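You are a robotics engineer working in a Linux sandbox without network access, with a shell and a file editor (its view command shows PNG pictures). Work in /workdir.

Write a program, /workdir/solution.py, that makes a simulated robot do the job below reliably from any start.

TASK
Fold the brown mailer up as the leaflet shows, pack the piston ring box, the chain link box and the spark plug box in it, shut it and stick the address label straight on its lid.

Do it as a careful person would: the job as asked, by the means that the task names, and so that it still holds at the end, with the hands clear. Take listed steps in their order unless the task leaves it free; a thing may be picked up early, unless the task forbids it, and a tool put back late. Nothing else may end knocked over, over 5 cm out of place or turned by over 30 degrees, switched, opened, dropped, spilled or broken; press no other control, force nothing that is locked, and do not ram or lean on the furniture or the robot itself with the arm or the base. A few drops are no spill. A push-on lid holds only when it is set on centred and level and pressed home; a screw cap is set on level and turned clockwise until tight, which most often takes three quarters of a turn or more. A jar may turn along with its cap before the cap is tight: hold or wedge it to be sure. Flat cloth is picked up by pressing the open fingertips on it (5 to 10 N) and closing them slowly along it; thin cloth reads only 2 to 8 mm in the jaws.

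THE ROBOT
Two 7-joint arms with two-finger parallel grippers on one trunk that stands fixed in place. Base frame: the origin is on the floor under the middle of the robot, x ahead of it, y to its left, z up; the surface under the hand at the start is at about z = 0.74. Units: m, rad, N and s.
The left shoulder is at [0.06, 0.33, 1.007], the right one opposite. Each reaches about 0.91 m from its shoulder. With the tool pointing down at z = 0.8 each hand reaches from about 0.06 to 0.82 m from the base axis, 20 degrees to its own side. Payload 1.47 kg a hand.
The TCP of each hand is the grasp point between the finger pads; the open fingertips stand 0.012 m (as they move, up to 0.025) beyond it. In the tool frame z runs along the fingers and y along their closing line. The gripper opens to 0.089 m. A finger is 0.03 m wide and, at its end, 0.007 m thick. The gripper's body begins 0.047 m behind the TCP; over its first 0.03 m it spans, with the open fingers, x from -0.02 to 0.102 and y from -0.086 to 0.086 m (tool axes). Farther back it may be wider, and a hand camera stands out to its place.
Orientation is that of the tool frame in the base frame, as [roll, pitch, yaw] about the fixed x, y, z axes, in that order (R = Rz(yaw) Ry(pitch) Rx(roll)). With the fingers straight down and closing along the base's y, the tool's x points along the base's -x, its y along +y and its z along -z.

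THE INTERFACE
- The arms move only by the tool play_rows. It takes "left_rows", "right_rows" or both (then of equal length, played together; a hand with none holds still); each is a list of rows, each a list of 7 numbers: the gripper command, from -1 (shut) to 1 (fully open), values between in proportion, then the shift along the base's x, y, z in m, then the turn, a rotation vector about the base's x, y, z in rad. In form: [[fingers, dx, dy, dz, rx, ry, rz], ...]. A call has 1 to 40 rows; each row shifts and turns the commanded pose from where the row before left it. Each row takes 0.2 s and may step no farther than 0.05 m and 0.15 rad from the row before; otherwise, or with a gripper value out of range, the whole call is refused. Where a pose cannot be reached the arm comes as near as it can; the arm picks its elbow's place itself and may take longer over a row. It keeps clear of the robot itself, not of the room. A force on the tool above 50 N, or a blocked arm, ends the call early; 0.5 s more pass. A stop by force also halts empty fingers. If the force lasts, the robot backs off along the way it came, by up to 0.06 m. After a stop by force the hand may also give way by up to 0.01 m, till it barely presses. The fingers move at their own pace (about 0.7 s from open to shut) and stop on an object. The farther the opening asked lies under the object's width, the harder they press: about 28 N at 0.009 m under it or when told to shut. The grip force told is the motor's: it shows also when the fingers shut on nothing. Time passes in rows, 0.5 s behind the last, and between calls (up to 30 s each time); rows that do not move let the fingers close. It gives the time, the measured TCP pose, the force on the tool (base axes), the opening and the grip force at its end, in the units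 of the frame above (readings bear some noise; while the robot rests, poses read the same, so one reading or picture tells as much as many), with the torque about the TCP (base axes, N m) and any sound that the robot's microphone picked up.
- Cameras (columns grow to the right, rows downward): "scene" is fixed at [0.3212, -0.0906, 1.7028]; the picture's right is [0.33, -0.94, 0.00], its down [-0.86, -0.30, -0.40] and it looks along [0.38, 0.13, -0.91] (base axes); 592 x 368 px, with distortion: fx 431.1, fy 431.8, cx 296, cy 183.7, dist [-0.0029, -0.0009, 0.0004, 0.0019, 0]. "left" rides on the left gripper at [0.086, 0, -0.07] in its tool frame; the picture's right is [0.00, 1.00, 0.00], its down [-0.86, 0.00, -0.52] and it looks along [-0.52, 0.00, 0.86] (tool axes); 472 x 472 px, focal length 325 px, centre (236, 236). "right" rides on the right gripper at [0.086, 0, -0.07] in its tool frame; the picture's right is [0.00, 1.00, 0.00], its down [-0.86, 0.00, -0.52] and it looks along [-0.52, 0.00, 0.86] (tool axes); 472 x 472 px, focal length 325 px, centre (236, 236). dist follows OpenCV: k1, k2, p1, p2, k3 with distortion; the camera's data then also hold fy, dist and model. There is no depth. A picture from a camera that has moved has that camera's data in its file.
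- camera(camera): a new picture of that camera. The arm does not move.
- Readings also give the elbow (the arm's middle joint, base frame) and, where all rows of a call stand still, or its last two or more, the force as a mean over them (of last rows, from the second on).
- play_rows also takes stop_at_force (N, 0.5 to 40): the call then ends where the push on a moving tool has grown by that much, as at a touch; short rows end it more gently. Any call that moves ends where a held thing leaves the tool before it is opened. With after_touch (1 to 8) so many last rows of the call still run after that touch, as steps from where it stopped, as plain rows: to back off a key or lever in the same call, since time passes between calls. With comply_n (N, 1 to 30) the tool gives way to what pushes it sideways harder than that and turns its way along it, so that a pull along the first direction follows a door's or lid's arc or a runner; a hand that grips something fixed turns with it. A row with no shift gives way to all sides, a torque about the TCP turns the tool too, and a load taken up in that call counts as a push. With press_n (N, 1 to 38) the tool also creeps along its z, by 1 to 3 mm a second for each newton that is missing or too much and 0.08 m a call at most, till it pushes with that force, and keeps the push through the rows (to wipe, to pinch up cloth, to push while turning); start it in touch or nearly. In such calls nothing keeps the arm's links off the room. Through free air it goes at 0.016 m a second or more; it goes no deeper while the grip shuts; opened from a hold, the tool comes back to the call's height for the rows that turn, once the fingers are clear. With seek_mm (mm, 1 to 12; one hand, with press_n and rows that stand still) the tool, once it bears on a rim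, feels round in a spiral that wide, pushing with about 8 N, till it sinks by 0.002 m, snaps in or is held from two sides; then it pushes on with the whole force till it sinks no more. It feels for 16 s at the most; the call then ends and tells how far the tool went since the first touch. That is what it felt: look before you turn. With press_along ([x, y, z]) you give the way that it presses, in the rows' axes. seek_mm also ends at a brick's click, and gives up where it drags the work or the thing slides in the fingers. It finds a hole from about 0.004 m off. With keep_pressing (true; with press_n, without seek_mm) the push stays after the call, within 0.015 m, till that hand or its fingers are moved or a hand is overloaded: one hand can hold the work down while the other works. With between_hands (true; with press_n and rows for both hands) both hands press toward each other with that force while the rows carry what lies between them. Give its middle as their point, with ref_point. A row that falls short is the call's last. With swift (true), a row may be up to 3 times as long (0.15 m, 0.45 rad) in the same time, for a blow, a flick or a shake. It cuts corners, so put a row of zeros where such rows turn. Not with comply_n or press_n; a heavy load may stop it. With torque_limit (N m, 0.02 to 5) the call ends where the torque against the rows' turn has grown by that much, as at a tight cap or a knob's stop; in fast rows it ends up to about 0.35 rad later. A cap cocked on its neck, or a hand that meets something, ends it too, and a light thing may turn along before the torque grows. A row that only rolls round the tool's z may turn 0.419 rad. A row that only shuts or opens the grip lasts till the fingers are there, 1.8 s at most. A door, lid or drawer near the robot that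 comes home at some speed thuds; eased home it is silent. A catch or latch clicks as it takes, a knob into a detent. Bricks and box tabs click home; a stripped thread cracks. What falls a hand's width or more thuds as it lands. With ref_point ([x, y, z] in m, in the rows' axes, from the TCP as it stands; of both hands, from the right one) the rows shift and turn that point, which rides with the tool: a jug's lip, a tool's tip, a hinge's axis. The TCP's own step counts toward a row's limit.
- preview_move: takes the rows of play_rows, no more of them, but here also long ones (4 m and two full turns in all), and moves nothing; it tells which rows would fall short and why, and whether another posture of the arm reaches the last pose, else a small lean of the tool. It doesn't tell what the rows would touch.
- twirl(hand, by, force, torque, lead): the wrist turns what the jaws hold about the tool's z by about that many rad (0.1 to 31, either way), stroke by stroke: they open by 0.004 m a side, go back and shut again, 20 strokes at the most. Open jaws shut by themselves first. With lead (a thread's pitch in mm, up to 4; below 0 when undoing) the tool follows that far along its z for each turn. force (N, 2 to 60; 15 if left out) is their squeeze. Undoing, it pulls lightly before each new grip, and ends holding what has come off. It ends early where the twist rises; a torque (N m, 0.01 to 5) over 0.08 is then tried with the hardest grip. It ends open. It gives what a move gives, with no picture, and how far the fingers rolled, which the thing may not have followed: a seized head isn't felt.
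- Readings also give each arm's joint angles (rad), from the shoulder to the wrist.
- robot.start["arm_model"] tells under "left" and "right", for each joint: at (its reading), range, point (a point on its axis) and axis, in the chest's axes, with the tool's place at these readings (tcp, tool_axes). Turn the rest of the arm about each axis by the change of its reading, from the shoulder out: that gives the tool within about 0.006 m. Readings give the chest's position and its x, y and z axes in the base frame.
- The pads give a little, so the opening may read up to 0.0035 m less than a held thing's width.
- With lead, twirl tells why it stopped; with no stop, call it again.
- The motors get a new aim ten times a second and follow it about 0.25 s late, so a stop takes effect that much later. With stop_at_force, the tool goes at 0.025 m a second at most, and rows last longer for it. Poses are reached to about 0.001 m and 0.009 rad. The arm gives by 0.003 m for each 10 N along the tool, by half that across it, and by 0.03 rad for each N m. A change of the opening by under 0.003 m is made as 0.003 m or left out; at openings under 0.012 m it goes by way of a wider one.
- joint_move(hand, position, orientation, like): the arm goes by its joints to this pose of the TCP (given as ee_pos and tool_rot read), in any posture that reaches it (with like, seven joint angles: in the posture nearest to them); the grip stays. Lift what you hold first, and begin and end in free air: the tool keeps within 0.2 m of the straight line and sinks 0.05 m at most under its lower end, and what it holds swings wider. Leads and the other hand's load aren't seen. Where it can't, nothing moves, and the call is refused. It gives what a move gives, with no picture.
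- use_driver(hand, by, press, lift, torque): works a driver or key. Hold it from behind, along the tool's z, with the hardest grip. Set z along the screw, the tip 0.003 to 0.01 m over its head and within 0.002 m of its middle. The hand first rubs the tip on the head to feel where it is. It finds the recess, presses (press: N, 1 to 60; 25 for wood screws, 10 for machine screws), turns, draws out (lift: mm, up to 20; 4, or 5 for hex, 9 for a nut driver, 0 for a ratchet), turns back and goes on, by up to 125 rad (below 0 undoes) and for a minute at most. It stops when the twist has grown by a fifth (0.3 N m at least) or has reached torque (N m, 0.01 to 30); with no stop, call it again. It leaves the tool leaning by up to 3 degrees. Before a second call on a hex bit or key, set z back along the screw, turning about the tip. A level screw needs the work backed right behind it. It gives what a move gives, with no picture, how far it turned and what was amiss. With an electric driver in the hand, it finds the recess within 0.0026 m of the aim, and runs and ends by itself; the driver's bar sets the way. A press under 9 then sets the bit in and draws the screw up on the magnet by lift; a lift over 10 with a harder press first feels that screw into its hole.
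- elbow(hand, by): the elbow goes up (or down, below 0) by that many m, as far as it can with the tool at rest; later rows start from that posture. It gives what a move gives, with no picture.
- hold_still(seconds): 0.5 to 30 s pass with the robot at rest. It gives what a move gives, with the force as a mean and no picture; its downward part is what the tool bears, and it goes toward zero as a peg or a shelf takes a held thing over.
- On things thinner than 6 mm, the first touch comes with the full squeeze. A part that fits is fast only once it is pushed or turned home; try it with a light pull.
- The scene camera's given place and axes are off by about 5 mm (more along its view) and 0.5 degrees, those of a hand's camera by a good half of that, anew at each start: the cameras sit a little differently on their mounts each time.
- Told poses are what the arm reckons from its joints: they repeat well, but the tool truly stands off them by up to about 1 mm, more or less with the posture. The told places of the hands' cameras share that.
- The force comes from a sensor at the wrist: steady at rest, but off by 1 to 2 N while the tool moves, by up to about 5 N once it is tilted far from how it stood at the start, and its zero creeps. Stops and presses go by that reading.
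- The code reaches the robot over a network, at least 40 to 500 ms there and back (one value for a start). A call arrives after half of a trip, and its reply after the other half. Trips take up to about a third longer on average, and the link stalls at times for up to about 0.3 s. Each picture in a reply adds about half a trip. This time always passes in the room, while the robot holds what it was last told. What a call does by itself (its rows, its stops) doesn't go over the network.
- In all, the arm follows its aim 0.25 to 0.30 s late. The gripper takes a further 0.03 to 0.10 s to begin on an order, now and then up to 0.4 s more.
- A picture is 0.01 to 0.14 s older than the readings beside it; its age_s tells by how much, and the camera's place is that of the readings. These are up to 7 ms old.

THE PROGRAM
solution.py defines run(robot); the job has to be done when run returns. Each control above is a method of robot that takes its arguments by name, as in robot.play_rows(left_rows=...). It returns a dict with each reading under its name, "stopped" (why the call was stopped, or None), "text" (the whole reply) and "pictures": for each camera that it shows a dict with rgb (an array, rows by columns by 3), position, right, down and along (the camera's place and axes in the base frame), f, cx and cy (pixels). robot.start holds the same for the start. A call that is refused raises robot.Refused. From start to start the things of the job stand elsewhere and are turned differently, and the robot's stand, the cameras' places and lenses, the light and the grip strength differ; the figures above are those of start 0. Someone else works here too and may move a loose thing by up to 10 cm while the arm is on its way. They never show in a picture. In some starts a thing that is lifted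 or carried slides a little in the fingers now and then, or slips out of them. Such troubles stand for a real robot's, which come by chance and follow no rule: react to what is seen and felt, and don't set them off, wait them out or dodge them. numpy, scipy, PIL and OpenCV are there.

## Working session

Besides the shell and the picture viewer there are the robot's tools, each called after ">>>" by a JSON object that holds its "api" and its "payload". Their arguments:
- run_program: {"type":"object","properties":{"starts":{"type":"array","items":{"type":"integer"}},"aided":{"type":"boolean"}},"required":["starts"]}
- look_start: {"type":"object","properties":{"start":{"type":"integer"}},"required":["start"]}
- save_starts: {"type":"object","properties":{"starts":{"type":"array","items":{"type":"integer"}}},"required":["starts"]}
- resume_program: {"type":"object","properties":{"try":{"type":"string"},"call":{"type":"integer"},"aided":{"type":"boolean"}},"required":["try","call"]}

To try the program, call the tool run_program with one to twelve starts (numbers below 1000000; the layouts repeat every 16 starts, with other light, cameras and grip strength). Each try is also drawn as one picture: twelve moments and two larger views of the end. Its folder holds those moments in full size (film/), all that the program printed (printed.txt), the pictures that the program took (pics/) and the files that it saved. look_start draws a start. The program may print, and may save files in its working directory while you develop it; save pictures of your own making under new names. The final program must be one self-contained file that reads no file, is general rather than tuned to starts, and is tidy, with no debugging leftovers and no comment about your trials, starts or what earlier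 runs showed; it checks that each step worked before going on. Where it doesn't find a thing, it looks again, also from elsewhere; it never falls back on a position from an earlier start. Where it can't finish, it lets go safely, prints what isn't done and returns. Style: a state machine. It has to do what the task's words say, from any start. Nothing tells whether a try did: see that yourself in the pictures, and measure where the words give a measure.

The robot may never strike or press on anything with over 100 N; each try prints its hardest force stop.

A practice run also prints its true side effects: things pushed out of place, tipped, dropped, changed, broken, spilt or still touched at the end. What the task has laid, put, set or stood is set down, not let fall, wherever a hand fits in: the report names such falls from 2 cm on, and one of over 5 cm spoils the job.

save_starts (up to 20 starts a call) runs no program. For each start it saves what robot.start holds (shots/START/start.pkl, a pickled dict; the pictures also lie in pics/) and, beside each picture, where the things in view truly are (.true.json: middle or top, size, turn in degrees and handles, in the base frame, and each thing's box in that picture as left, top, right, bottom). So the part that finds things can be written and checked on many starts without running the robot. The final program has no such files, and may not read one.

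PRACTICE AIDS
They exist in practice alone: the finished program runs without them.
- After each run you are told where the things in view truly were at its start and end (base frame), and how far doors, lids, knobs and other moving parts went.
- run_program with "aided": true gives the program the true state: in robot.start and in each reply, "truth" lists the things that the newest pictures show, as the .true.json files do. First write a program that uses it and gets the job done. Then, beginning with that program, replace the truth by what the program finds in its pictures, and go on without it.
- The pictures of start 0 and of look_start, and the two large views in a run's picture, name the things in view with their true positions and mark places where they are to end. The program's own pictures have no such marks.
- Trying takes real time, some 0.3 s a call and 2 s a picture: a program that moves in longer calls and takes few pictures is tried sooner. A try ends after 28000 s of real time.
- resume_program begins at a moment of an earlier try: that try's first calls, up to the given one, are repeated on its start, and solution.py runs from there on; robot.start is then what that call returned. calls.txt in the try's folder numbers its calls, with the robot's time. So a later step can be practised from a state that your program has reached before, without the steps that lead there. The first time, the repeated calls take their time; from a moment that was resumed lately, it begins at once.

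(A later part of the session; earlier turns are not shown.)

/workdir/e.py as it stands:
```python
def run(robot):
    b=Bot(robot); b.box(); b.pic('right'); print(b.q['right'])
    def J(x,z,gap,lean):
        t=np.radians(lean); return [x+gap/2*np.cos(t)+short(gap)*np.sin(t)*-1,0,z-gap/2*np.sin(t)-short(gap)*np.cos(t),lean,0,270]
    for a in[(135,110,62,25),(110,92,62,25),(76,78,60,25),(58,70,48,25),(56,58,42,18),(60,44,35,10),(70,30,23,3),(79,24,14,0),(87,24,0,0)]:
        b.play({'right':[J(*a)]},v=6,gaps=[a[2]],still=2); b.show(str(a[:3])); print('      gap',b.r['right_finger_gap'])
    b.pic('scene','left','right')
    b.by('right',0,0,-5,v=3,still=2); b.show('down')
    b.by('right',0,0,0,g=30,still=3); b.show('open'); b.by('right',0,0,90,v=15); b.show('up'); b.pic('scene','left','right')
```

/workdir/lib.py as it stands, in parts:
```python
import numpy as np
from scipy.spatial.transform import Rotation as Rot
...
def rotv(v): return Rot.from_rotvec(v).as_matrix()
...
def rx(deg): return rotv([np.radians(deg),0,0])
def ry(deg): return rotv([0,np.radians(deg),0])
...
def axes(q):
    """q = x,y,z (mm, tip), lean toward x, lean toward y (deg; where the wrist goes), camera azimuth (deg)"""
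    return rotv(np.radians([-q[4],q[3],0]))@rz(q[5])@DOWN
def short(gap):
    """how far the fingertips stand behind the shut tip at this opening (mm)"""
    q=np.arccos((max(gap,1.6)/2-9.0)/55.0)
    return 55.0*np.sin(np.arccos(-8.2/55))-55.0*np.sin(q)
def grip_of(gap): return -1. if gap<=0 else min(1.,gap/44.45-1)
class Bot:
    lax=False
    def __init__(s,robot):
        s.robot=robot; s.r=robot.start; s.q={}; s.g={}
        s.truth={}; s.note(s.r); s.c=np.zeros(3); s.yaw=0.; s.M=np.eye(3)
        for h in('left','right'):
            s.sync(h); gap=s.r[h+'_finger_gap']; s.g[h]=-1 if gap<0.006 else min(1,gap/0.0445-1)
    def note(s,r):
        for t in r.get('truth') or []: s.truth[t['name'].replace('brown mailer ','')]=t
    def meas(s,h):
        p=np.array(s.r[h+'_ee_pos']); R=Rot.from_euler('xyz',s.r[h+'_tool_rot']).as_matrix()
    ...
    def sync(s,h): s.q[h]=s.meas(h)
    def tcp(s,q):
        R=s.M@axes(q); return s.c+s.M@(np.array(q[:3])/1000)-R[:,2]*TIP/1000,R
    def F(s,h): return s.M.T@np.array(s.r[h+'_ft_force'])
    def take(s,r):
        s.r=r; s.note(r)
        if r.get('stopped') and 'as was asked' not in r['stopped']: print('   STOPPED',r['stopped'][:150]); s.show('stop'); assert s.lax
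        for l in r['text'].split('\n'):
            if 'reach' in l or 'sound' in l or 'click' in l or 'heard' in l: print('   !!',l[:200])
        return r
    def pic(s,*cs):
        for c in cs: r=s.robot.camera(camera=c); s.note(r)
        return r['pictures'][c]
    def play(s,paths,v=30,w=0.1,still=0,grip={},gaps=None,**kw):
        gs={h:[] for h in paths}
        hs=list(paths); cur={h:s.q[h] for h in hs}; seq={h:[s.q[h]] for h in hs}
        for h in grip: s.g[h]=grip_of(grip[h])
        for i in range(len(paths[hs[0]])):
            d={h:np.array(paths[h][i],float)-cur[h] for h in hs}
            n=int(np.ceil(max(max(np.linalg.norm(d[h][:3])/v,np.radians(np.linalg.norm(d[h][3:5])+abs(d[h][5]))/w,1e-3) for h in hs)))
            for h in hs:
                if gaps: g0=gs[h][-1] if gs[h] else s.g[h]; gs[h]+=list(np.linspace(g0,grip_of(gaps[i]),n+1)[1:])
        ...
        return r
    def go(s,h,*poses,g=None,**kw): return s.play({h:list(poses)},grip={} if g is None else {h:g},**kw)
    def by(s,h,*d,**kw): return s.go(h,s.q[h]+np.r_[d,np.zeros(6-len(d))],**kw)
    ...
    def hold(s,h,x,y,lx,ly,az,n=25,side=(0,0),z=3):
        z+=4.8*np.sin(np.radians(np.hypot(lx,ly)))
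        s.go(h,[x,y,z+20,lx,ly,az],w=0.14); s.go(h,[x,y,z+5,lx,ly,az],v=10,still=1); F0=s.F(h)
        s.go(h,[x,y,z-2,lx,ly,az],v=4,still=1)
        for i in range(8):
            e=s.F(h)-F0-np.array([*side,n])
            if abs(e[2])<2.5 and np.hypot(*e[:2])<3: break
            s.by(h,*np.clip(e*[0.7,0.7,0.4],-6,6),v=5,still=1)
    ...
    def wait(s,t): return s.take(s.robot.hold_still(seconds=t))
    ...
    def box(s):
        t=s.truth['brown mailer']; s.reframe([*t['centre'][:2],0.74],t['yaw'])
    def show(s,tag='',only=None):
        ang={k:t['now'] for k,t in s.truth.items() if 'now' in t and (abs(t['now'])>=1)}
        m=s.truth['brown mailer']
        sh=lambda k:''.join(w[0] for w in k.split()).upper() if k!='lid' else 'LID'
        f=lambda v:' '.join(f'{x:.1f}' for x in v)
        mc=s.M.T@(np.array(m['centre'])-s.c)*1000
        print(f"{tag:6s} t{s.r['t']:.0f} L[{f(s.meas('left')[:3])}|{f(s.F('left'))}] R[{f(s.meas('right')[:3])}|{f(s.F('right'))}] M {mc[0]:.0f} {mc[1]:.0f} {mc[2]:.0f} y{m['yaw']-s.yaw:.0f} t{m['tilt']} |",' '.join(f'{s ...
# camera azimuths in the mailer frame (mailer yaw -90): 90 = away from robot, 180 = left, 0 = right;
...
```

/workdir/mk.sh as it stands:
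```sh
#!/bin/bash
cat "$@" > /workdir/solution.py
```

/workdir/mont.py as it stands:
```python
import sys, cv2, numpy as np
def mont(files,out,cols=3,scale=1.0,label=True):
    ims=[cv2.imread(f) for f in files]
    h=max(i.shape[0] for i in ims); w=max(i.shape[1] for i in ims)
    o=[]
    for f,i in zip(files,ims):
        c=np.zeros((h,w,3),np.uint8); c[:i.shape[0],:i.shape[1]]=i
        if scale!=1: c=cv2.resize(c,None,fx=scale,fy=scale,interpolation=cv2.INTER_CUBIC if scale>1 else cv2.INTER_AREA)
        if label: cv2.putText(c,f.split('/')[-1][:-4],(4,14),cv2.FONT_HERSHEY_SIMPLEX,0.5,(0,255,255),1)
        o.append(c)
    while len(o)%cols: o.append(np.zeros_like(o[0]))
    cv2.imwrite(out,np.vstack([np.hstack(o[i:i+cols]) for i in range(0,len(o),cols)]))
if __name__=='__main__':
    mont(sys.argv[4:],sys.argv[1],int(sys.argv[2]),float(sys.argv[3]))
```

```bash
cd /workdir && python3 - <<'EOF'
s=open('lib.py').read()
a=s.index("    def play(s,paths"); e=s.index("    def go(s,h")
s=s[:a]+'''    def rows(s,q0,qs,gs):
        p,R=s.tcp(q0); rows=[]
        for q,g in zip(qs,gs):
            p1,R1=s.tcp(q); d=np.round(p1-p,4); e=np.round(Rot.from_matrix(R1@R.T).as_rotvec(),3); p=p+d; R=rotv(e)@R
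            rows.append([float(g),*map(float,d),*map(float,e)])
        return rows
    def play(s,paths,v=30,w=0.1,still=0,grip={},gaps=None,**kw):
        hs=list(paths); cur={h:s.q[h] for h in hs}; seq={h:[] for h in hs}; gs={h:[] for h in hs}
        for h in grip: s.g[h]=grip_of(grip[h])
        for i in range(len(paths[hs[0]])):
            d={h:np.array(paths[h][i],float)-cur[h] for h in hs}
            n=int(np.ceil(max(max(np.linalg.norm(d[h][:3])/v,np.radians(np.linalg.norm(d[h][3:5])+abs(d[h][5]))/w,1e-3) for h in hs)))
            for h in hs:
                g1=grip_of(gaps[i]) if gaps else s.g[h]; gs[h]+=list(np.linspace(s.g[h],g1,n+1)[1:]); s.g[h]=g1
                seq[h]+=[cur[h]+d[h]*(k+1)/n for k in range(n)]; cur[h]=seq[h][-1]
        for h in hs: seq[h]+=[cur[h]]*still; gs[h]+=[s.g[h]]*still
        a=0; N=len(seq[hs[0]])
        while a<N:
            r=s.take(s.robot.play_rows(**{h+'_rows':s.rows(s.q[h],seq[h][a:a+40],gs[h][a:a+40]) for h in hs},**kw))
            why=r.get('stopped') or ''
            if 'held thing' in why and s.resume:
                a+=int(re.search(r'row (\\d+)',why).group(1))-1
                for h in s.q:
                    q=s.q[h]; s.sync(h)
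                    if h not in hs and np.linalg.norm(q[:3]-s.q[h][:3])>2:
                        s.robot.play_rows(**{h+'_rows':s.rows(s.q[h],[(s.q[h]+q)/2,q,q],[s.g[h]]*3)}); s.q[h]=q
                continue
            if 'as was asked' in why:
                for h in hs:
                    S=np.array([s.q[h]]+seq[h][a:a+40]); m=s.meas(h)[:3]; D=S[1:]-S[:-1]
                    t=np.clip(((m-S[:-1,:3])*D[:,:3]).sum(1)/np.maximum((D[:,:3]**2).sum(1),1e-9),0,1)
                    Q=S[:-1]+t[:,None]*D; s.q[h]=Q[np.argmin(np.linalg.norm(Q[:,:3]-m,axis=1))]
                return r
            if why or 'out of reach' in r['text']:
                for h in s.q: s.sync(h)
                return r
            a=min(a+40,N)
            for h in hs: s.q[h]=seq[h][a-1]
        return r
'''+s[e:]
s=s.replace("import numpy as np","import re\nimport numpy as np").replace("    lax=False\n","    lax=False; resume=True\n")
s=s.replace("print('   STOPPED',r['stopped'][:150]); s.show('stop'); assert s.lax","print('   STOPPED',r['stopped'][:90]); 'held thing' in r['stopped'] or s.show('stop'); assert s.lax or 'held thing' in r['stopped']")
s=s.replace("""print(f"{tag:6s} t{s.r['t']:.0f} L[{f(s.meas('left')[:3])}|{f(s.F('left'))}] R[{f(s.meas('right')[:3])}|{f(s.F('right'))}] M {mc[0]:.0f} {mc[1]:.0f} {mc[2]:.0f} y{m['yaw']-s.yaw:.0f} t{m['tilt']} |",""",
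"""f=lambda v:' '.join(f'{x:.0f}' for x in v); H=lambda h:f"{h[0].upper()}[{f(s.meas(h)[:3])}|{f(s.F(h))}|g{s.r[h+'_finger_gap']*1000:.0f}]"
        print(f"{tag} t{s.r['t']:.0f} {H('left')} {H('right')} M {mc[0]:.0f} {mc[1]:.0f} {mc[2]:.0f} y{m['yaw']-s.yaw:.0f} t{m['tilt']} |",""")
open('lib.py','w').write(s)
EOF
sed -i "s/; print('      gap',b.r\['right_finger_gap'\])//; s/print(b.q\['right'\])/b.q['left']=b.q['left']+[0,-9,-15,0,0,0]/" e.py; ./mk.sh lib.py e.py
```

```text
(no output)
```

>>> {"api": "resume_program", "payload": {"try": "026_start13", "call": 82, "aided": true}}

```text
start 13: the program crashed; ended at 192 s after 16 calls; force stops 1, the hardest at 50 N; side effects: parcel is still touched; parcel right side is still touched; parcel right inner is still touched; picture: runs/028_start13/film.png
truly, at the start (base frame, m): brown mailer middle [0.459, -0.053, 0.741], turned -94.0 degrees; piston ring box middle [0.447, 0.264, 0.748], turned -10.0 degrees; brown mailer inside top [0.463, -0.053, 0.743], turned -94.0 degrees; chain link box middle [0.726, 0.177, 0.748], turned 61.0 degrees; spark plug box middle [0.581, 0.235, 0.75], turned -64.0 degrees; address label middle [0.638, -0.281, 0.815], turned -114.0 degrees; brown mailer right outer wall middle [0.45, -0.175, 0.741], turned to -0.0 degrees (shut 90.0, open 0.0); brown mailer right wall top middle [0.447, -0.21, 0.741], turned to 0.0 degrees (shut 90.0, open 0.0); brown mailer right front ear middle [0.367, -0.158, 0.741], turned to -0.0 degrees (shut 90.0, open 0.0); brown mailer right inner wall middle [0.445, -0.244, 0.741], turned to 0.0 degrees (shut 90.0, open 0.0); brown mailer right back ear middle [0.535, -0.17, 0.741], turned to 0.0 degrees (shut 90.0, open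 0.0); brown mailer front wall middle [0.374, -0.047, 0.741], turned to 0.0 degrees (shut 90.0, open 0.0); brown mailer left inner wall middle [0.473, 0.138, 0.741], turned to 0.0 degrees (shut 90.0, open 0.0); new cylinder barrel middle [0.44, 0.428, 0.778], turned -90.0 degrees; brown mailer back wall middle [0.544, -0.059, 0.741], turned to -0.0 degrees (shut 90.0, open 0.0); brown mailer left wall top middle [0.47, 0.104, 0.741], turned to 0.0 degrees (shut 90.0, open 0.0)
truly, at the end (base frame, m): brown mailer middle [0.454, -0.056, 0.741], turned -93.0 degrees; piston ring box middle [0.447, 0.264, 0.748], turned -10.0 degrees; brown mailer inside top [0.458, -0.056, 0.743], turned -93.0 degrees; chain link box middle [0.726, 0.177, 0.748], turned 61.0 degrees; spark plug box middle [0.581, 0.235, 0.75], turned -64.0 degrees; address label middle [0.638, -0.281, 0.815], turned -114.0 degrees; brown mailer right wall top middle [0.45, -0.146, 0.808], turned to 32.1 degrees (shut 90.0, open 0.0); brown mailer right inner wall middle [0.451, -0.126, 0.785], turned to 112.3 degrees (shut 90.0, open 0.0); brown mailer right outer wall middle [0.45, -0.147, 0.773], turned to 89.4 degrees (shut 90.0, open 0.0); brown mailer right front ear middle [0.409, -0.142, 0.778], turned to 89.3 degrees (shut 90.0, open 0.0); brown mailer back wall middle [0.539, -0.06, 0.741], turned to 0.0 degrees (shut 90.0, open 0.0); brown mailer left outer wall middle [0.459, 0.066, 0.741], turned to 0.1 degrees (shut 90.0, open 0.0); brown mailer front wall middle [0.39, -0.053, 0.771], turned to 71.4 degrees (shut 90.0, open 0.0); brown mailer left back ear middle [0.543, 0.051, 0.742], turned to 0.1 degrees (shut 90.0, open 0.0); brown mailer right back ear middle [0.533, -0.171, 0.742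], turned to 0.5 degrees (shut 90.0, open 0.0); brown mailer left front ear middle [0.395, 0.058, 0.77], turned to 0.2 degrees (shut 90.0, open 0.0)
truly, parts that move: brown mailer right outer wall turns from 90 (shut) to 0 (open) degrees: -0 at the start, -0 to 89.9 on the way, 89.4 at the end; brown mailer right wall top turns from 90 (shut) to 0 (open) degrees: 0 at the start, 0 to 44.9 on the way, 32.1 at the end; brown mailer right front ear turns from 90 (shut) to 0 (open) degrees: -0 at the start, -0 to 89.5 on the way, 89.3 at the end; brown mailer right inner wall turns from 90 (shut) to 0 (open) degrees: 0 at the start, 0 to 122.6 on the way, 112.3 at the end; brown mailer right back ear turns from 90 (shut) to 0 (open) degrees: 0 at the start, 0 to 0.5 on the way, 0.5 at the end; brown mailer front wall turns from 90 (shut) to 0 (open) degrees: 0 at the start, 0 to 71.4 on the way, 71.4 at the end; brown mailer left inner wall turns from 90 (shut) to 0 (open) degrees: 0 at the start, 0 to 0 on the way, 0 at the end; brown mailer back wall turns from 90 (shut) to 0 (open) degrees: -0 at the start, -0 to -0 on the way, 0 at the end
 -0 27|g0] R[76 1 51|1 0 0|g42] M 0 0 1 y0 t0 | FW=70 RFE=87 RIW=107 ROW=84 RWT=7
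(60, 44, 35) t179 L[-28 20 7|-3 -1 26|g0] R[77 1 42|-1 0 2|g36] M 0 0 1 y0 t0 | FW=70 RFE=89 RIW=123 ROW=90 RWT=9
(70, 30, 23) t181 L[-28 20 7|-2 -0 26|g0] R[79 1 38|-0 -6 19|g27] M 0 0 1 y0 t0 | FW=70 RFE=89 RIW=119 ROW=90 RWT=27
(79, 24, 14) t183 L[-28 20 7|-2 0 26|g0] R[81 1 35|-3 -6 25|g24] M 0 0 1 y0 t0 | FW=70 RFE=89 RIW=117 ROW=90 RWT=36
(87, 24, 0) t185 L[-28 20 7|-2 0 26|g0] R[81 1 34|-3 -8 26|g23] M 0 0 1 y0 t0 | FW=71 RFE=89 RIW=116 ROW=90 RWT=39
down t188 L[-28 20 7|-2 1 25|g0] R[83 1 32|2 -10 35|g20] M 0 0 1 y0 t0 | FW=71 RFE=90 RIW=117 ROW=90 RWT=45
open t191 L[-28 20 7|-2 -0 26|g0] R[80 1 35|-4 -1 6|g31] M 0 0 1 y0 t0 | FW=71 RFE=89 RIW=110 ROW=89 RWT=38
   STOPPED stopped in row 3 (left hand): the force on the tool passed its limit at 50 N (the readings
stop t192 L[-28 19 8|0 -0 0|g0] R[81 1 37|-1 -0 2|g30] M 3 -1 1 y0 t0 | FW=71 RFE=89 RIW=112 ROW=89 RWT=32
Traceback (most recent call last):
  File "solution.py", line 143, in run
    b.by('right',0,0,0,g=30,still=3); b.show('open'); b.by('right',0,0,90,v=15); b.show('up'); b.pic('scene','left','right')
                                                      ~~~~^^^^^^^^^^^^^^^^^^^^^
  File "solution.py", line 91, in by
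    def by(s,h,*d,**kw): return s.go(h,s.q[h]+np.r_[d,np.zeros(6-len(d))],**kw)
                                ~~~~^^^^^^^^^^^^^^^^^^^^^^^^^^^^^^^^^^^^^^^^^^^
  File "solution.py", line 90, in go
    def go(s,h,*poses,g=None,**kw): return s.play({h:list(poses)},grip={} if g is None else {h:g},**kw)
                                           ~~~~~~^^^^^^^^^^^^^^^^^^^^^^^^^^^^^^^^^^^^^^^^^^^^^^^^^^^^^^
  File "solution.py", line 69, in play
    r=s.take(s.robot.play_rows(**{h+'_rows':s.rows(s.q[h],seq[h][a:a+40],gs[h][a:a+40]) for h in hs},**kw))
  File "solution.py", line 44, in take
    if r.get('stopped') and 'as was asked' not in r['stopped']: print('   STOPPED',r['stopped'][:90]); 'held thing' in r['stopped'] or s.show('stop'); assert s.lax or 'held thing' in r['stopped']
                                                                                                                                                              ^^^^^^^^^^^^^^^^^^^^^^^^^^^^^^^^^^^^^
AssertionError
```

```bash
cd /workdir && python3 mont.py tmp/a.png 2 1.5 $(ls runs/028_start13/pics/*_right.png | tail -1) $(ls runs/028_start13/film/* | tail -1); ls runs/028_start13/pics | tail; grep -n . runs/028_start13/calls.txt | tail -17 | tr '\n' ';'
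```

```text
108_right.json
108_right.png
109_right.json
109_right.png
121_scene.json
121_scene.png
122_left.json
122_left.png
123_right.json
123_right.png
82:82 165.4 s camera;83:83 165.8 s camera;84:84 168.6 s play_rows;85:85 171.0 s play_rows;86:86 173.6 s play_rows;87:87 175.6 s play_rows;88:88 177.1 s play_rows;89:89 179.2 s play_rows;90:90 181.3 s play_rows;91:91 183.4 s play_rows;92:92 184.8 s play_rows;93:93 185.0 s camera;94:94 185.4 s camera;95:95 185.7 s camera;96:96 188.1 s play_rows;97:97 190.7 s play_rows;98:98 191.9 s play_rows;
```

View /workdir/tmp/a.png

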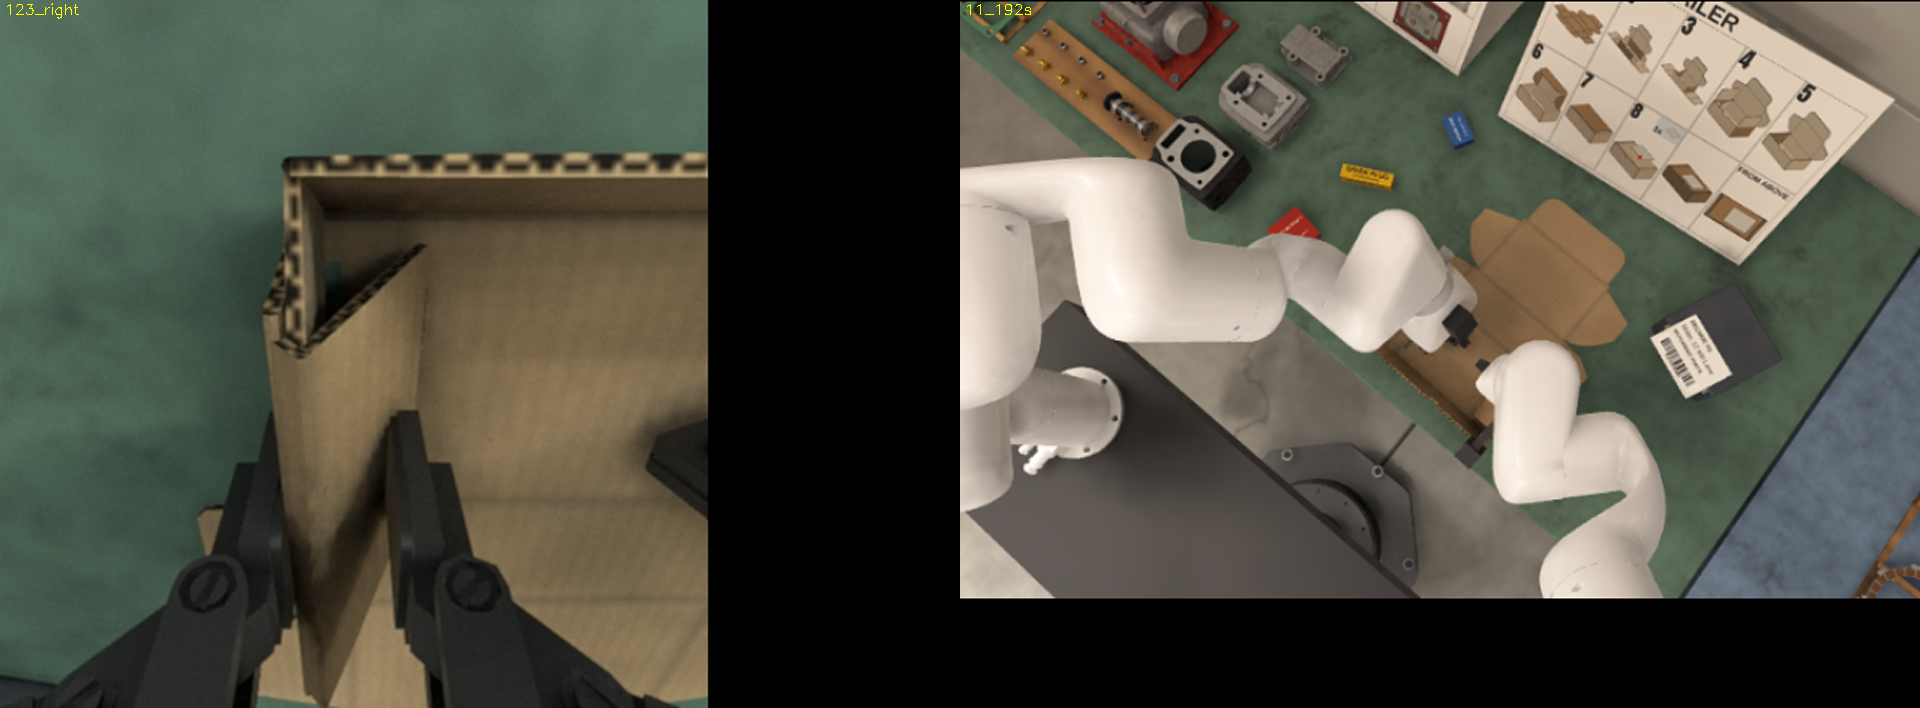

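```bash
cd /workdir
sed -n 18,30p runs/024_start13/calls.txt | tr '\n' ';'; cat > e.py <<'EOF'
def run(robot):
    b=Bot(robot); b.box(); b.pic('scene')
    at=lambda y,z:[40,y-15,z,0,0,270]
    A=lambda:' '.join(f"{k[:7]} {b.truth[k]['now']}" for k in('front wall','right front ear','left front ear') if k in b.truth)
    def rel(tag):
        print(tag,A(),b.F('right').round(1),end=' -> '); q=b.q['right']; b.go('right',at(-30,38),at(-80,38),v=20,still=2); print(A()); b.go('right',at(-30,38),q,v=20)
    rel('0')
    for t in(4,10,30,60):
        for k in range(max(1,t//30)): b.wait(min(t,30))
        rel(t)
    for y,z in[(-22,36),(-20,33),(-19,30),(-18,27),(-17,24),(-16,21)]:
        b.go('right',at(y,z),v=5,still=1); b.wait(6); rel((y,z))
    b.go('right',at(-30,38),at(-85,38),at(-85,80),at(-10,80),at(-10,40),v=15); print(A())
    for y in(-22,-26,-30,-34,-38):
        b.go('right',at(y,40),v=5,still=1); print(y,A(),b.F('right').round(1),end=' -> '); b.go('right',at(-10,40),v=15,still=1); print(A())
EOF
./mk.sh lib.py e.py
```

```text
18 34.8 s play_rows;19 36.3 s play_rows;20 37.9 s play_rows;21 41.3 s play_rows;22 42.8 s play_rows;23 44.2 s play_rows;24 45.4 s play_rows;25 46.5 s play_rows;26 57.3 s hold_still;27 59.8 s play_rows;28 61.4 s play_rows;29 62.7 s play_rows;30 64.1 s play_rows;
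```

>>> {"api": "resume_program", "payload": {"try": "024_start13", "call": 25, "aided": true}}

```text
start 13: the program ran to its end; ended at 262 s after 51 calls; force stops 0; side effects: parcel is still touched; picture: runs/029_start13/film.png
truly, at the start (base frame, m): brown mailer middle [0.459, -0.053, 0.741], turned -94.0 degrees; piston ring box middle [0.447, 0.264, 0.748], turned -10.0 degrees; brown mailer inside top [0.463, -0.053, 0.743], turned -94.0 degrees; chain link box middle [0.726, 0.177, 0.748], turned 61.0 degrees; spark plug box middle [0.581, 0.235, 0.75], turned -64.0 degrees; address label middle [0.638, -0.281, 0.815], turned -114.0 degrees; brown mailer right outer wall middle [0.45, -0.175, 0.741], turned to -0.0 degrees (shut 90.0, open 0.0); brown mailer right wall top middle [0.447, -0.21, 0.741], turned to 0.0 degrees (shut 90.0, open 0.0); brown mailer right front ear middle [0.367, -0.158, 0.741], turned to -0.0 degrees (shut 90.0, open 0.0); brown mailer right inner wall middle [0.445, -0.244, 0.741], turned to 0.0 degrees (shut 90.0, open 0.0); brown mailer right back ear middle [0.535, -0.17, 0.741], turned to 0.0 degrees (shut 90.0, open 0.0); brown mailer front wall middle [0.374, -0.047, 0.741], turned to 0.0 degrees (shut 90.0, open 0.0); brown mailer left inner wall middle [0.473, 0.138, 0.741], turned to 0.0 degrees (shut 90.0, open 0.0); new cylinder barrel middle [0.44, 0.428, 0.778], turned -90.0 degrees; brown mailer back wall middle [0.544, -0.059, 0.741], turned to -0.0 degrees (shut 90.0, open 0.0); brown mailer left wall top middle [0.47, 0.104, 0.741], turned to 0.0 degrees (shut 90.0, open 0.0)
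truly, at the end (base frame, m): brown mailer middle [0.461, -0.055, 0.741], turned -93.0 degrees; piston ring box middle [0.447, 0.264, 0.748], turned -10.0 degrees; brown mailer inside top [0.465, -0.055, 0.743], turned -93.0 degrees; chain link box middle [0.726, 0.177, 0.748], turned 61.0 degrees; spark plug box middle [0.581, 0.235, 0.75], turned -64.0 degrees; address label middle [0.638, -0.281, 0.815], turned -114.0 degrees; brown mailer back wall middle [0.546, -0.059, 0.742], turned to 0.2 degrees (shut 90.0, open 0.0); brown mailer front wall middle [0.399, -0.052, 0.772], turned to 75.9 degrees (shut 90.0, open 0.0); brown mailer right front ear middle [0.385, -0.16, 0.768], turned to -24.3 degrees (shut 90.0, open 0.0); brown mailer right outer wall middle [0.455, -0.177, 0.742], turned to 0.1 degrees (shut 90.0, open 0.0); brown mailer right back ear middle [0.539, -0.17, 0.742], turned to 0.1 degrees (shut 90.0, open 0.0); brown mailer left back ear middle [0.55, 0.053, 0.742], turned to 0.0 degrees (shut 90.0, open 0.0); brown mailer lid middle [0.63, -0.063, 0.742], turned to -0.2 degrees (shut 90.0, open 0.0); brown mailer right wall top middle [0.453, -0.212, 0.742], turned to -0.0 degrees (shut 90.0, open 0.0); brown mailer left outer wall middle [0.466, 0.068, 0.742], turned to 0.0 degrees (shut 90.0, open 0.0); brown mailer left front ear middle [0.395, 0.058, 0.768], turned to -24.4 degrees (shut 90.0, open 0.0)
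truly, parts that move: brown mailer right outer wall turns from 90 (shut) to 0 (open) degrees: -0 at the start, -0 to 0.1 on the way, 0.1 at the end; brown mailer right wall top turns from 90 (shut) to 0 (open) degrees: 0 at the start, 0 to 0 on the way, -0 at the end; brown mailer right front ear turns from 90 (shut) to 0 (open) degrees: -0 at the start, -48.3 to 0.1 on the way, -24.3 at the end; brown mailer right inner wall turns from 90 (shut) to 0 (open) degrees: 0 at the start, 0 to 0 on the way, 0 at the end; brown mailer right back ear turns from 90 (shut) to 0 (open) degrees: 0 at the start, 0 to 0.1 on the way, 0.1 at the end; brown mailer front wall turns from 90 (shut) to 0 (open) degrees: 0 at the start, 0 to 152 on the way, 75.9 at the end; brown mailer left inner wall turns from 90 (shut) to 0 (open) degrees: 0 at the start, 0 to 0 on the way, 0 at the end; brown mailer back wall turns from 90 (shut) to 0 (open) degrees: -0 at the start, -0 to 0.2 on the way, 0.2 at the end
0 front w 128.9 right f 0.1 left fr 0.2 [ 0.3 -3.3  0.8] -> front w 69.0 right f 0.1 left fr 0.2
4 front w 130.1 right f 0.1 left fr 0.2 [-0.9 -2.3  0.9] -> front w 75.9 right f 0.1 left fr 0.2
10 front w 130.2 right f 0.1 left fr 0.2 [-0.2 -2.6  0.6] -> front w 77.2 right f 0.1 left fr 0.2
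30 front w 129.7 right f 0.1 left fr 0.2 [-0.1 -2.7  0.6] -> front w 77.2 right f 0.1 left fr 0.2
60 front w 130.0 right f 0.1 left fr 0.1 [ 0.2 -2.8  0.6] -> front w 77.2 right f 0.1 left fr 0.1
(-22, 36) front w 134.9 right f -1.2 left fr -1.2 [-0.2 -3.8  1. ] -> front w 80.0 right f -1.2 left fr -1.2
(-20, 33) front w 138.4 right f -7.2 left fr -7.2 [ 0.8 -4.8  3.6] -> front w 82.2 right f -0.8 left fr -0.8
(-19, 30) front w 141.9 right f -14.5 left fr -14.5 [ 1.3 -7.2  4.7] -> front w 84.5 right f -0.5 left fr -0.5
(-18, 27) front w 144.3 right f -21.7 left fr -21.7 [ 1.5 -8.1  5.4] -> front w 85.9 right f -8.5 left fr -8.5
(-17, 24) front w 147.4 right f -29.3 left fr -29.3 [ 2.2 -9.8  8.1] -> front w 87.9 right f -13.0 left fr -13.0
(-16, 21) front w 152.0 right f -48.3 left fr -48.3 [ 1.5 -7.4  6.8] -> front w 90.6 right f -24.5 left fr -24.5
front w 90.6 right f -24.5 left fr -24.5
-22 front w 90.6 right f -24.5 left fr -24.5 [0.2 0.3 0.4] -> front w 90.6 right f -24.5 left fr -24.5
-26 front w 88.6 right f -24.5 left fr -24.5 [0.3 0.2 0.1] -> front w 88.6 right f -24.5 left fr -24.5
-30 front w 83.3 right f -24.5 left fr -24.5 [0.2 0.5 0.1] -> front w 83.3 right f -24.5 left fr -24.5
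-34 front w 77.8 right f -24.5 left fr -24.5 [0.2 0.5 0.2] -> front w 77.8 right f -24.5 left fr -24.5
-38 front w 75.2 right f -24.4 left fr -24.5 [0.4 3.5 0. ] -> front w 75.9 right f -24.3 left fr -24.4
```

```bash
cd /workdir
cat > clr.py <<'EOF'
import numpy as np, cv2
from lib import axes, short, rx, ry, rz
P={'base':[(-89.5,-54),(89.5,-54),(89.5,54),(-89.5,54)],
 'fw':[(-87.5,-54),(87.5,-54),(87.5,-115),(-87.5,-115)],'bw':[(-87.5,54),(87.5,54),(87.5,117.2),(-87.5,117.2)],
 'lid':[(-79.5,117.2),(79.5,117.2),(79.5,221.6),(-79.5,221.6)],'tuck':[(-74.5,221.6),(74.5,221.6),(74.5,260),(69,272),(56,277),(-56,277),(-69,272),(-74.5,260)],
 'fe':[(87.5,-56.5),(132.5,-56.5),(136,-60),(136,-98),(111.5,-112),(87.5,-113)],'be':[(87.5,57),(132.5,57),(136,60.5),(136,98),(111.5,112),(87.5,114)],
 'wg':[(79.5,120),(90,122),(105,131),(120,146),(132.5,164),(132.5,195),(79.5,214.5)],
 'ow':[(91,-55.5),(154,-55.5),(154,55.5),(91,55.5)],'wt':[(154,-51.5),(160.7,-51.5),(160.7,51.5),(154,51.5)],'iw':[(160.7,-51.5),(222,-48.5),(222,48.5),(160.7,51.5)]}
H={'fw':('base','x',-54,-1),'bw':('base','x',54,1),'lid':('bw','x',117.2,1),'tuck':('lid','x',221.6,1),'fe':('fw','y',87.5,-1),'be':('bw','y',87.5,-1),'wg':('lid','y',79.5,-1),'ow':('base','y',91,-1),'wt':('ow','y',154,-1),'iw':('wt','y',160.7,-1)}
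def panels(A):
    out={}
    for s,pre in((1,'r'),(-1,'l')):
        T={'base':(np.eye(3),np.array([0,0,1.5]))}
        for k,(par,ax,at,sg) in H.items():
            a=A.get(pre+k,A.get(k,0))*sg; R=rx(a) if ax=='x' else ry(a); c=np.array([0,at,0.]) if ax=='x' else np.array([at,0,0.])
            R0,t0=T[par]; T[k]=(R0@R,R0@(c-R@c)+t0)
        for k,(R,t) in T.items():
            M=np.diag([s,1,1]); side=k in('fe','be','wg','ow','wt','iw')
            if side or s==1: out[(pre if side else '')+k]=(M@R,M@t,np.array(P[k],np.float32))
    return out
def boxpts(x,y,h,step=4):
    g=[np.linspace(a,b,max(2,int(abs(b-a)/step)+2)) for a,b in(x,y,h)]
    G=np.stack(np.meshgrid(*g,indexing='ij'),-1); m=np.ones(G.shape[:3],bool); m[1:-1,1:-1,1:-1]=False; return G[m]
def gripper(gap=0):
    g=gap/2; s=short(gap); tip=[];rest=[]
    for sg in(1,-1):
        tip+=[boxpts((-15,15),(sg*g,sg*(g+4.8)),(s,s+2),2),boxpts((-15,15),(sg*g,sg*(g+7)),(s+2,s+12),3),boxpts((-15,15),(sg*g,sg*(g+13)),(s+12,s+36))]
        rest+=[boxpts((-15,15),(sg*(g+4),sg*(g+21)),(s+36,s+50)),boxpts((-15,15),(sg*(g+8),sg*(g+33)),(s+50,s+67)),boxpts((-20,20),(0,sg*(50+0.8*g)),(74+s*0.5,105))]
    rest+=[boxpts((-40,40),(-50,50),(102,175),6),boxpts((-55,-30),(-25,25),(110,165),6),boxpts((62,108),(-23,23),(76,125)),boxpts((30,70),(-15,15),(105,135),6),boxpts((-45,45),(-45,45),(175,300),10)]
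    f=lambda L:np.vstack(L)*[1,1,-1]
    return f(tip),f(rest)
def world(q,gap=0): return [G@axes(q).T+q[:3] for G in gripper(gap)]
def dist(pts,pan):
    R,t,poly=pan; L=(pts-t)@R; a=poly; b=np.roll(poly,-1,0); d=b-a
    u=np.clip(((L[:,None,:2]-a)*d).sum(-1)/(d*d).sum(-1),0,1); e=np.linalg.norm(L[:,None,:2]-a-u[...,None]*d,axis=-1).min(1)
    c=d[:,0]*(L[:,None,1]-a[:,1])-d[:,1]*(L[:,None,0]-a[:,0]); ins=(c>=0).all(1)|(c<=0).all(1)
    return (np.hypot(np.where(ins,0,e),np.maximum(np.abs(L[:,2])-1.5,0))).min()
def check(q,A,gap=0,other=None,lim=10,tag=''):
    q=np.array(q,float); tip,rest=world(q,gap); pn=panels(A); o=[]
    for k,p in pn.items():
        a,b=dist(tip,p),dist(rest,p)
        if a<lim: o.append(f'tip-{k} {a:.0f}')
        if b<lim: o.append(f'BODY-{k} {b:.0f}')
    if rest[:,2].min()<lim: o.append(f'BODY-table {rest[:,2].min():.0f}')
    if tip[:,2].min()<2: o.append(f'tip-table {tip[:,2].min():.0f}')
    if other is not None:
        from scipy.spatial import cKDTree
        d=cKDTree(np.vstack(world(np.array(other[0],float),other[1]))).query(np.vstack([tip,rest]))[0].min()
        if d<20: o.append(f'HAND {d:.0f}')
    print(tag,np.round(q).astype(int).tolist(),'; '.join(o))
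def touch(q,A,key,lo,hi,gap=0,name=None):
    """smallest angle of hinge key from hi downward at which the panel meets the finger"""
    tip,rest=world(np.array(q,float),gap); pts=np.vstack([tip,rest])
    for a in np.arange(hi,lo,-1.):
        if dist(pts,panels({**A,key:a})[name or key])<0.6: return a
EOF
cat > tmp/t.py <<'EOF'
import sys; sys.path.insert(0,'/workdir')
from clr import *
A=dict(fw=88,bw=87); hold=([-15,0,4,-17,0,-90],0)
check(hold[0],A,tag='hold'); check(hold[0],{**A,'lfe':90,'lbe':90,'low':90,'lwt':90,'liw':90},tag='hold')
print('back ear')
for q in[(175,88,45,45,0,270),(122,88,18,45,0,270),(121,60,18,45,0,270),(114,44,18,45,-5,270),(100,30,16,40,-12,270),(84,18,15,25,-17,270),(70,16,14,10,-17,270),(60,20,14,5,-17,270),(58,24,14,5,-17,270)]:
    a=touch(q,A,'rbe',-40,175) or -13; check(q,{**A,'rbe':a,'rfe':89},other=hold,tag=f'{a}')
print('front ear')
for q in[(122,-88,14,0,0,270),(121,-60,14,0,0,270),(116,-44,14,0,0,270),(105,-30,14,0,0,270),(88,-20,14,0,0,270),(72,-16,14,0,0,270),(62,-18,14,0,0,270),(58,-22,14,0,0,270)]:
    a=touch(q,A,'rfe',-40,175) or -13; check(q,{**A,'rfe':a,'rbe':89},other=hold,tag=f'{a}')
EOF
python3 tmp/t.py
```

```text
hold [-15, 0, 4, -17, 0, -90] tip-base 0; BODY-fw 9; BODY-lid 3; BODY-tuck 6; BODY-lwg 4
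hold [-15, 0, 4, -17, 0, -90] tip-base 0; BODY-fw 9; BODY-lid 3; BODY-tuck 6; BODY-lfe 6; BODY-lbe 6; BODY-lwg 4; BODY-low 4; BODY-lwt 0; BODY-liw 0
back ear
-13 [175, 88, 45, 45, 0, 270] 
-18.0 [122, 88, 18, 45, 0, 270] tip-rbe 0; BODY-rbe 9
22.0 [121, 60, 18, 45, 0, 270] tip-rbe 0; BODY-rbe 9; BODY-rwg 8
53.0 [114, 44, 18, 45, -5, 270] tip-rbe 1; BODY-rwg 2
82.0 [100, 30, 16, 40, -12, 270] tip-rbe 0; tip-row 7
113.0 [84, 18, 15, 25, -17, 270] tip-base 6; tip-rfe 0; BODY-rfe 0; tip-rbe 0; BODY-rbe 8; tip-row 7
136.0 [70, 16, 14, 10, -17, 270] tip-base 6; BODY-fw 9; tip-rfe 0; BODY-rfe 0; tip-rbe 0; BODY-rbe 8
150.0 [60, 20, 14, 5, -17, 270] tip-base 6; BODY-fw 5; BODY-rfe 3; tip-rbe 0; HAND 6
157.0 [58, 24, 14, 5, -17, 270] tip-base 6; BODY-fw 4; BODY-rfe 6; tip-rbe 0; HAND 4
front ear
-20.0 [122, -88, 14, 0, 0, 270] tip-rfe 0; BODY-rfe 2
48.0 [121, -60, 14, 0, 0, 270] BODY-fw 2; tip-rfe 7; BODY-rfe 0
78.0 [116, -44, 14, 0, 0, 270] BODY-fw 2; tip-rfe 8; BODY-rfe 0
118.0 [105, -30, 14, 0, 0, 270] tip-fw 9; BODY-fw 9; tip-rfe 7; BODY-rfe 0
138.0 [88, -20, 14, 0, 0, 270] tip-rfe 5; BODY-rfe 0
146.0 [72, -16, 14, 0, 0, 270] tip-rfe 2; BODY-rfe 0; tip-rbe 8; BODY-rbe 9; HAND 11
153.0 [62, -18, 14, 0, 0, 270] tip-rfe 0; BODY-rfe 2; HAND 2
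159.0 [58, -22, 14, 0, 0, 270] tip-rfe 0; BODY-rfe 2; HAND 1
```

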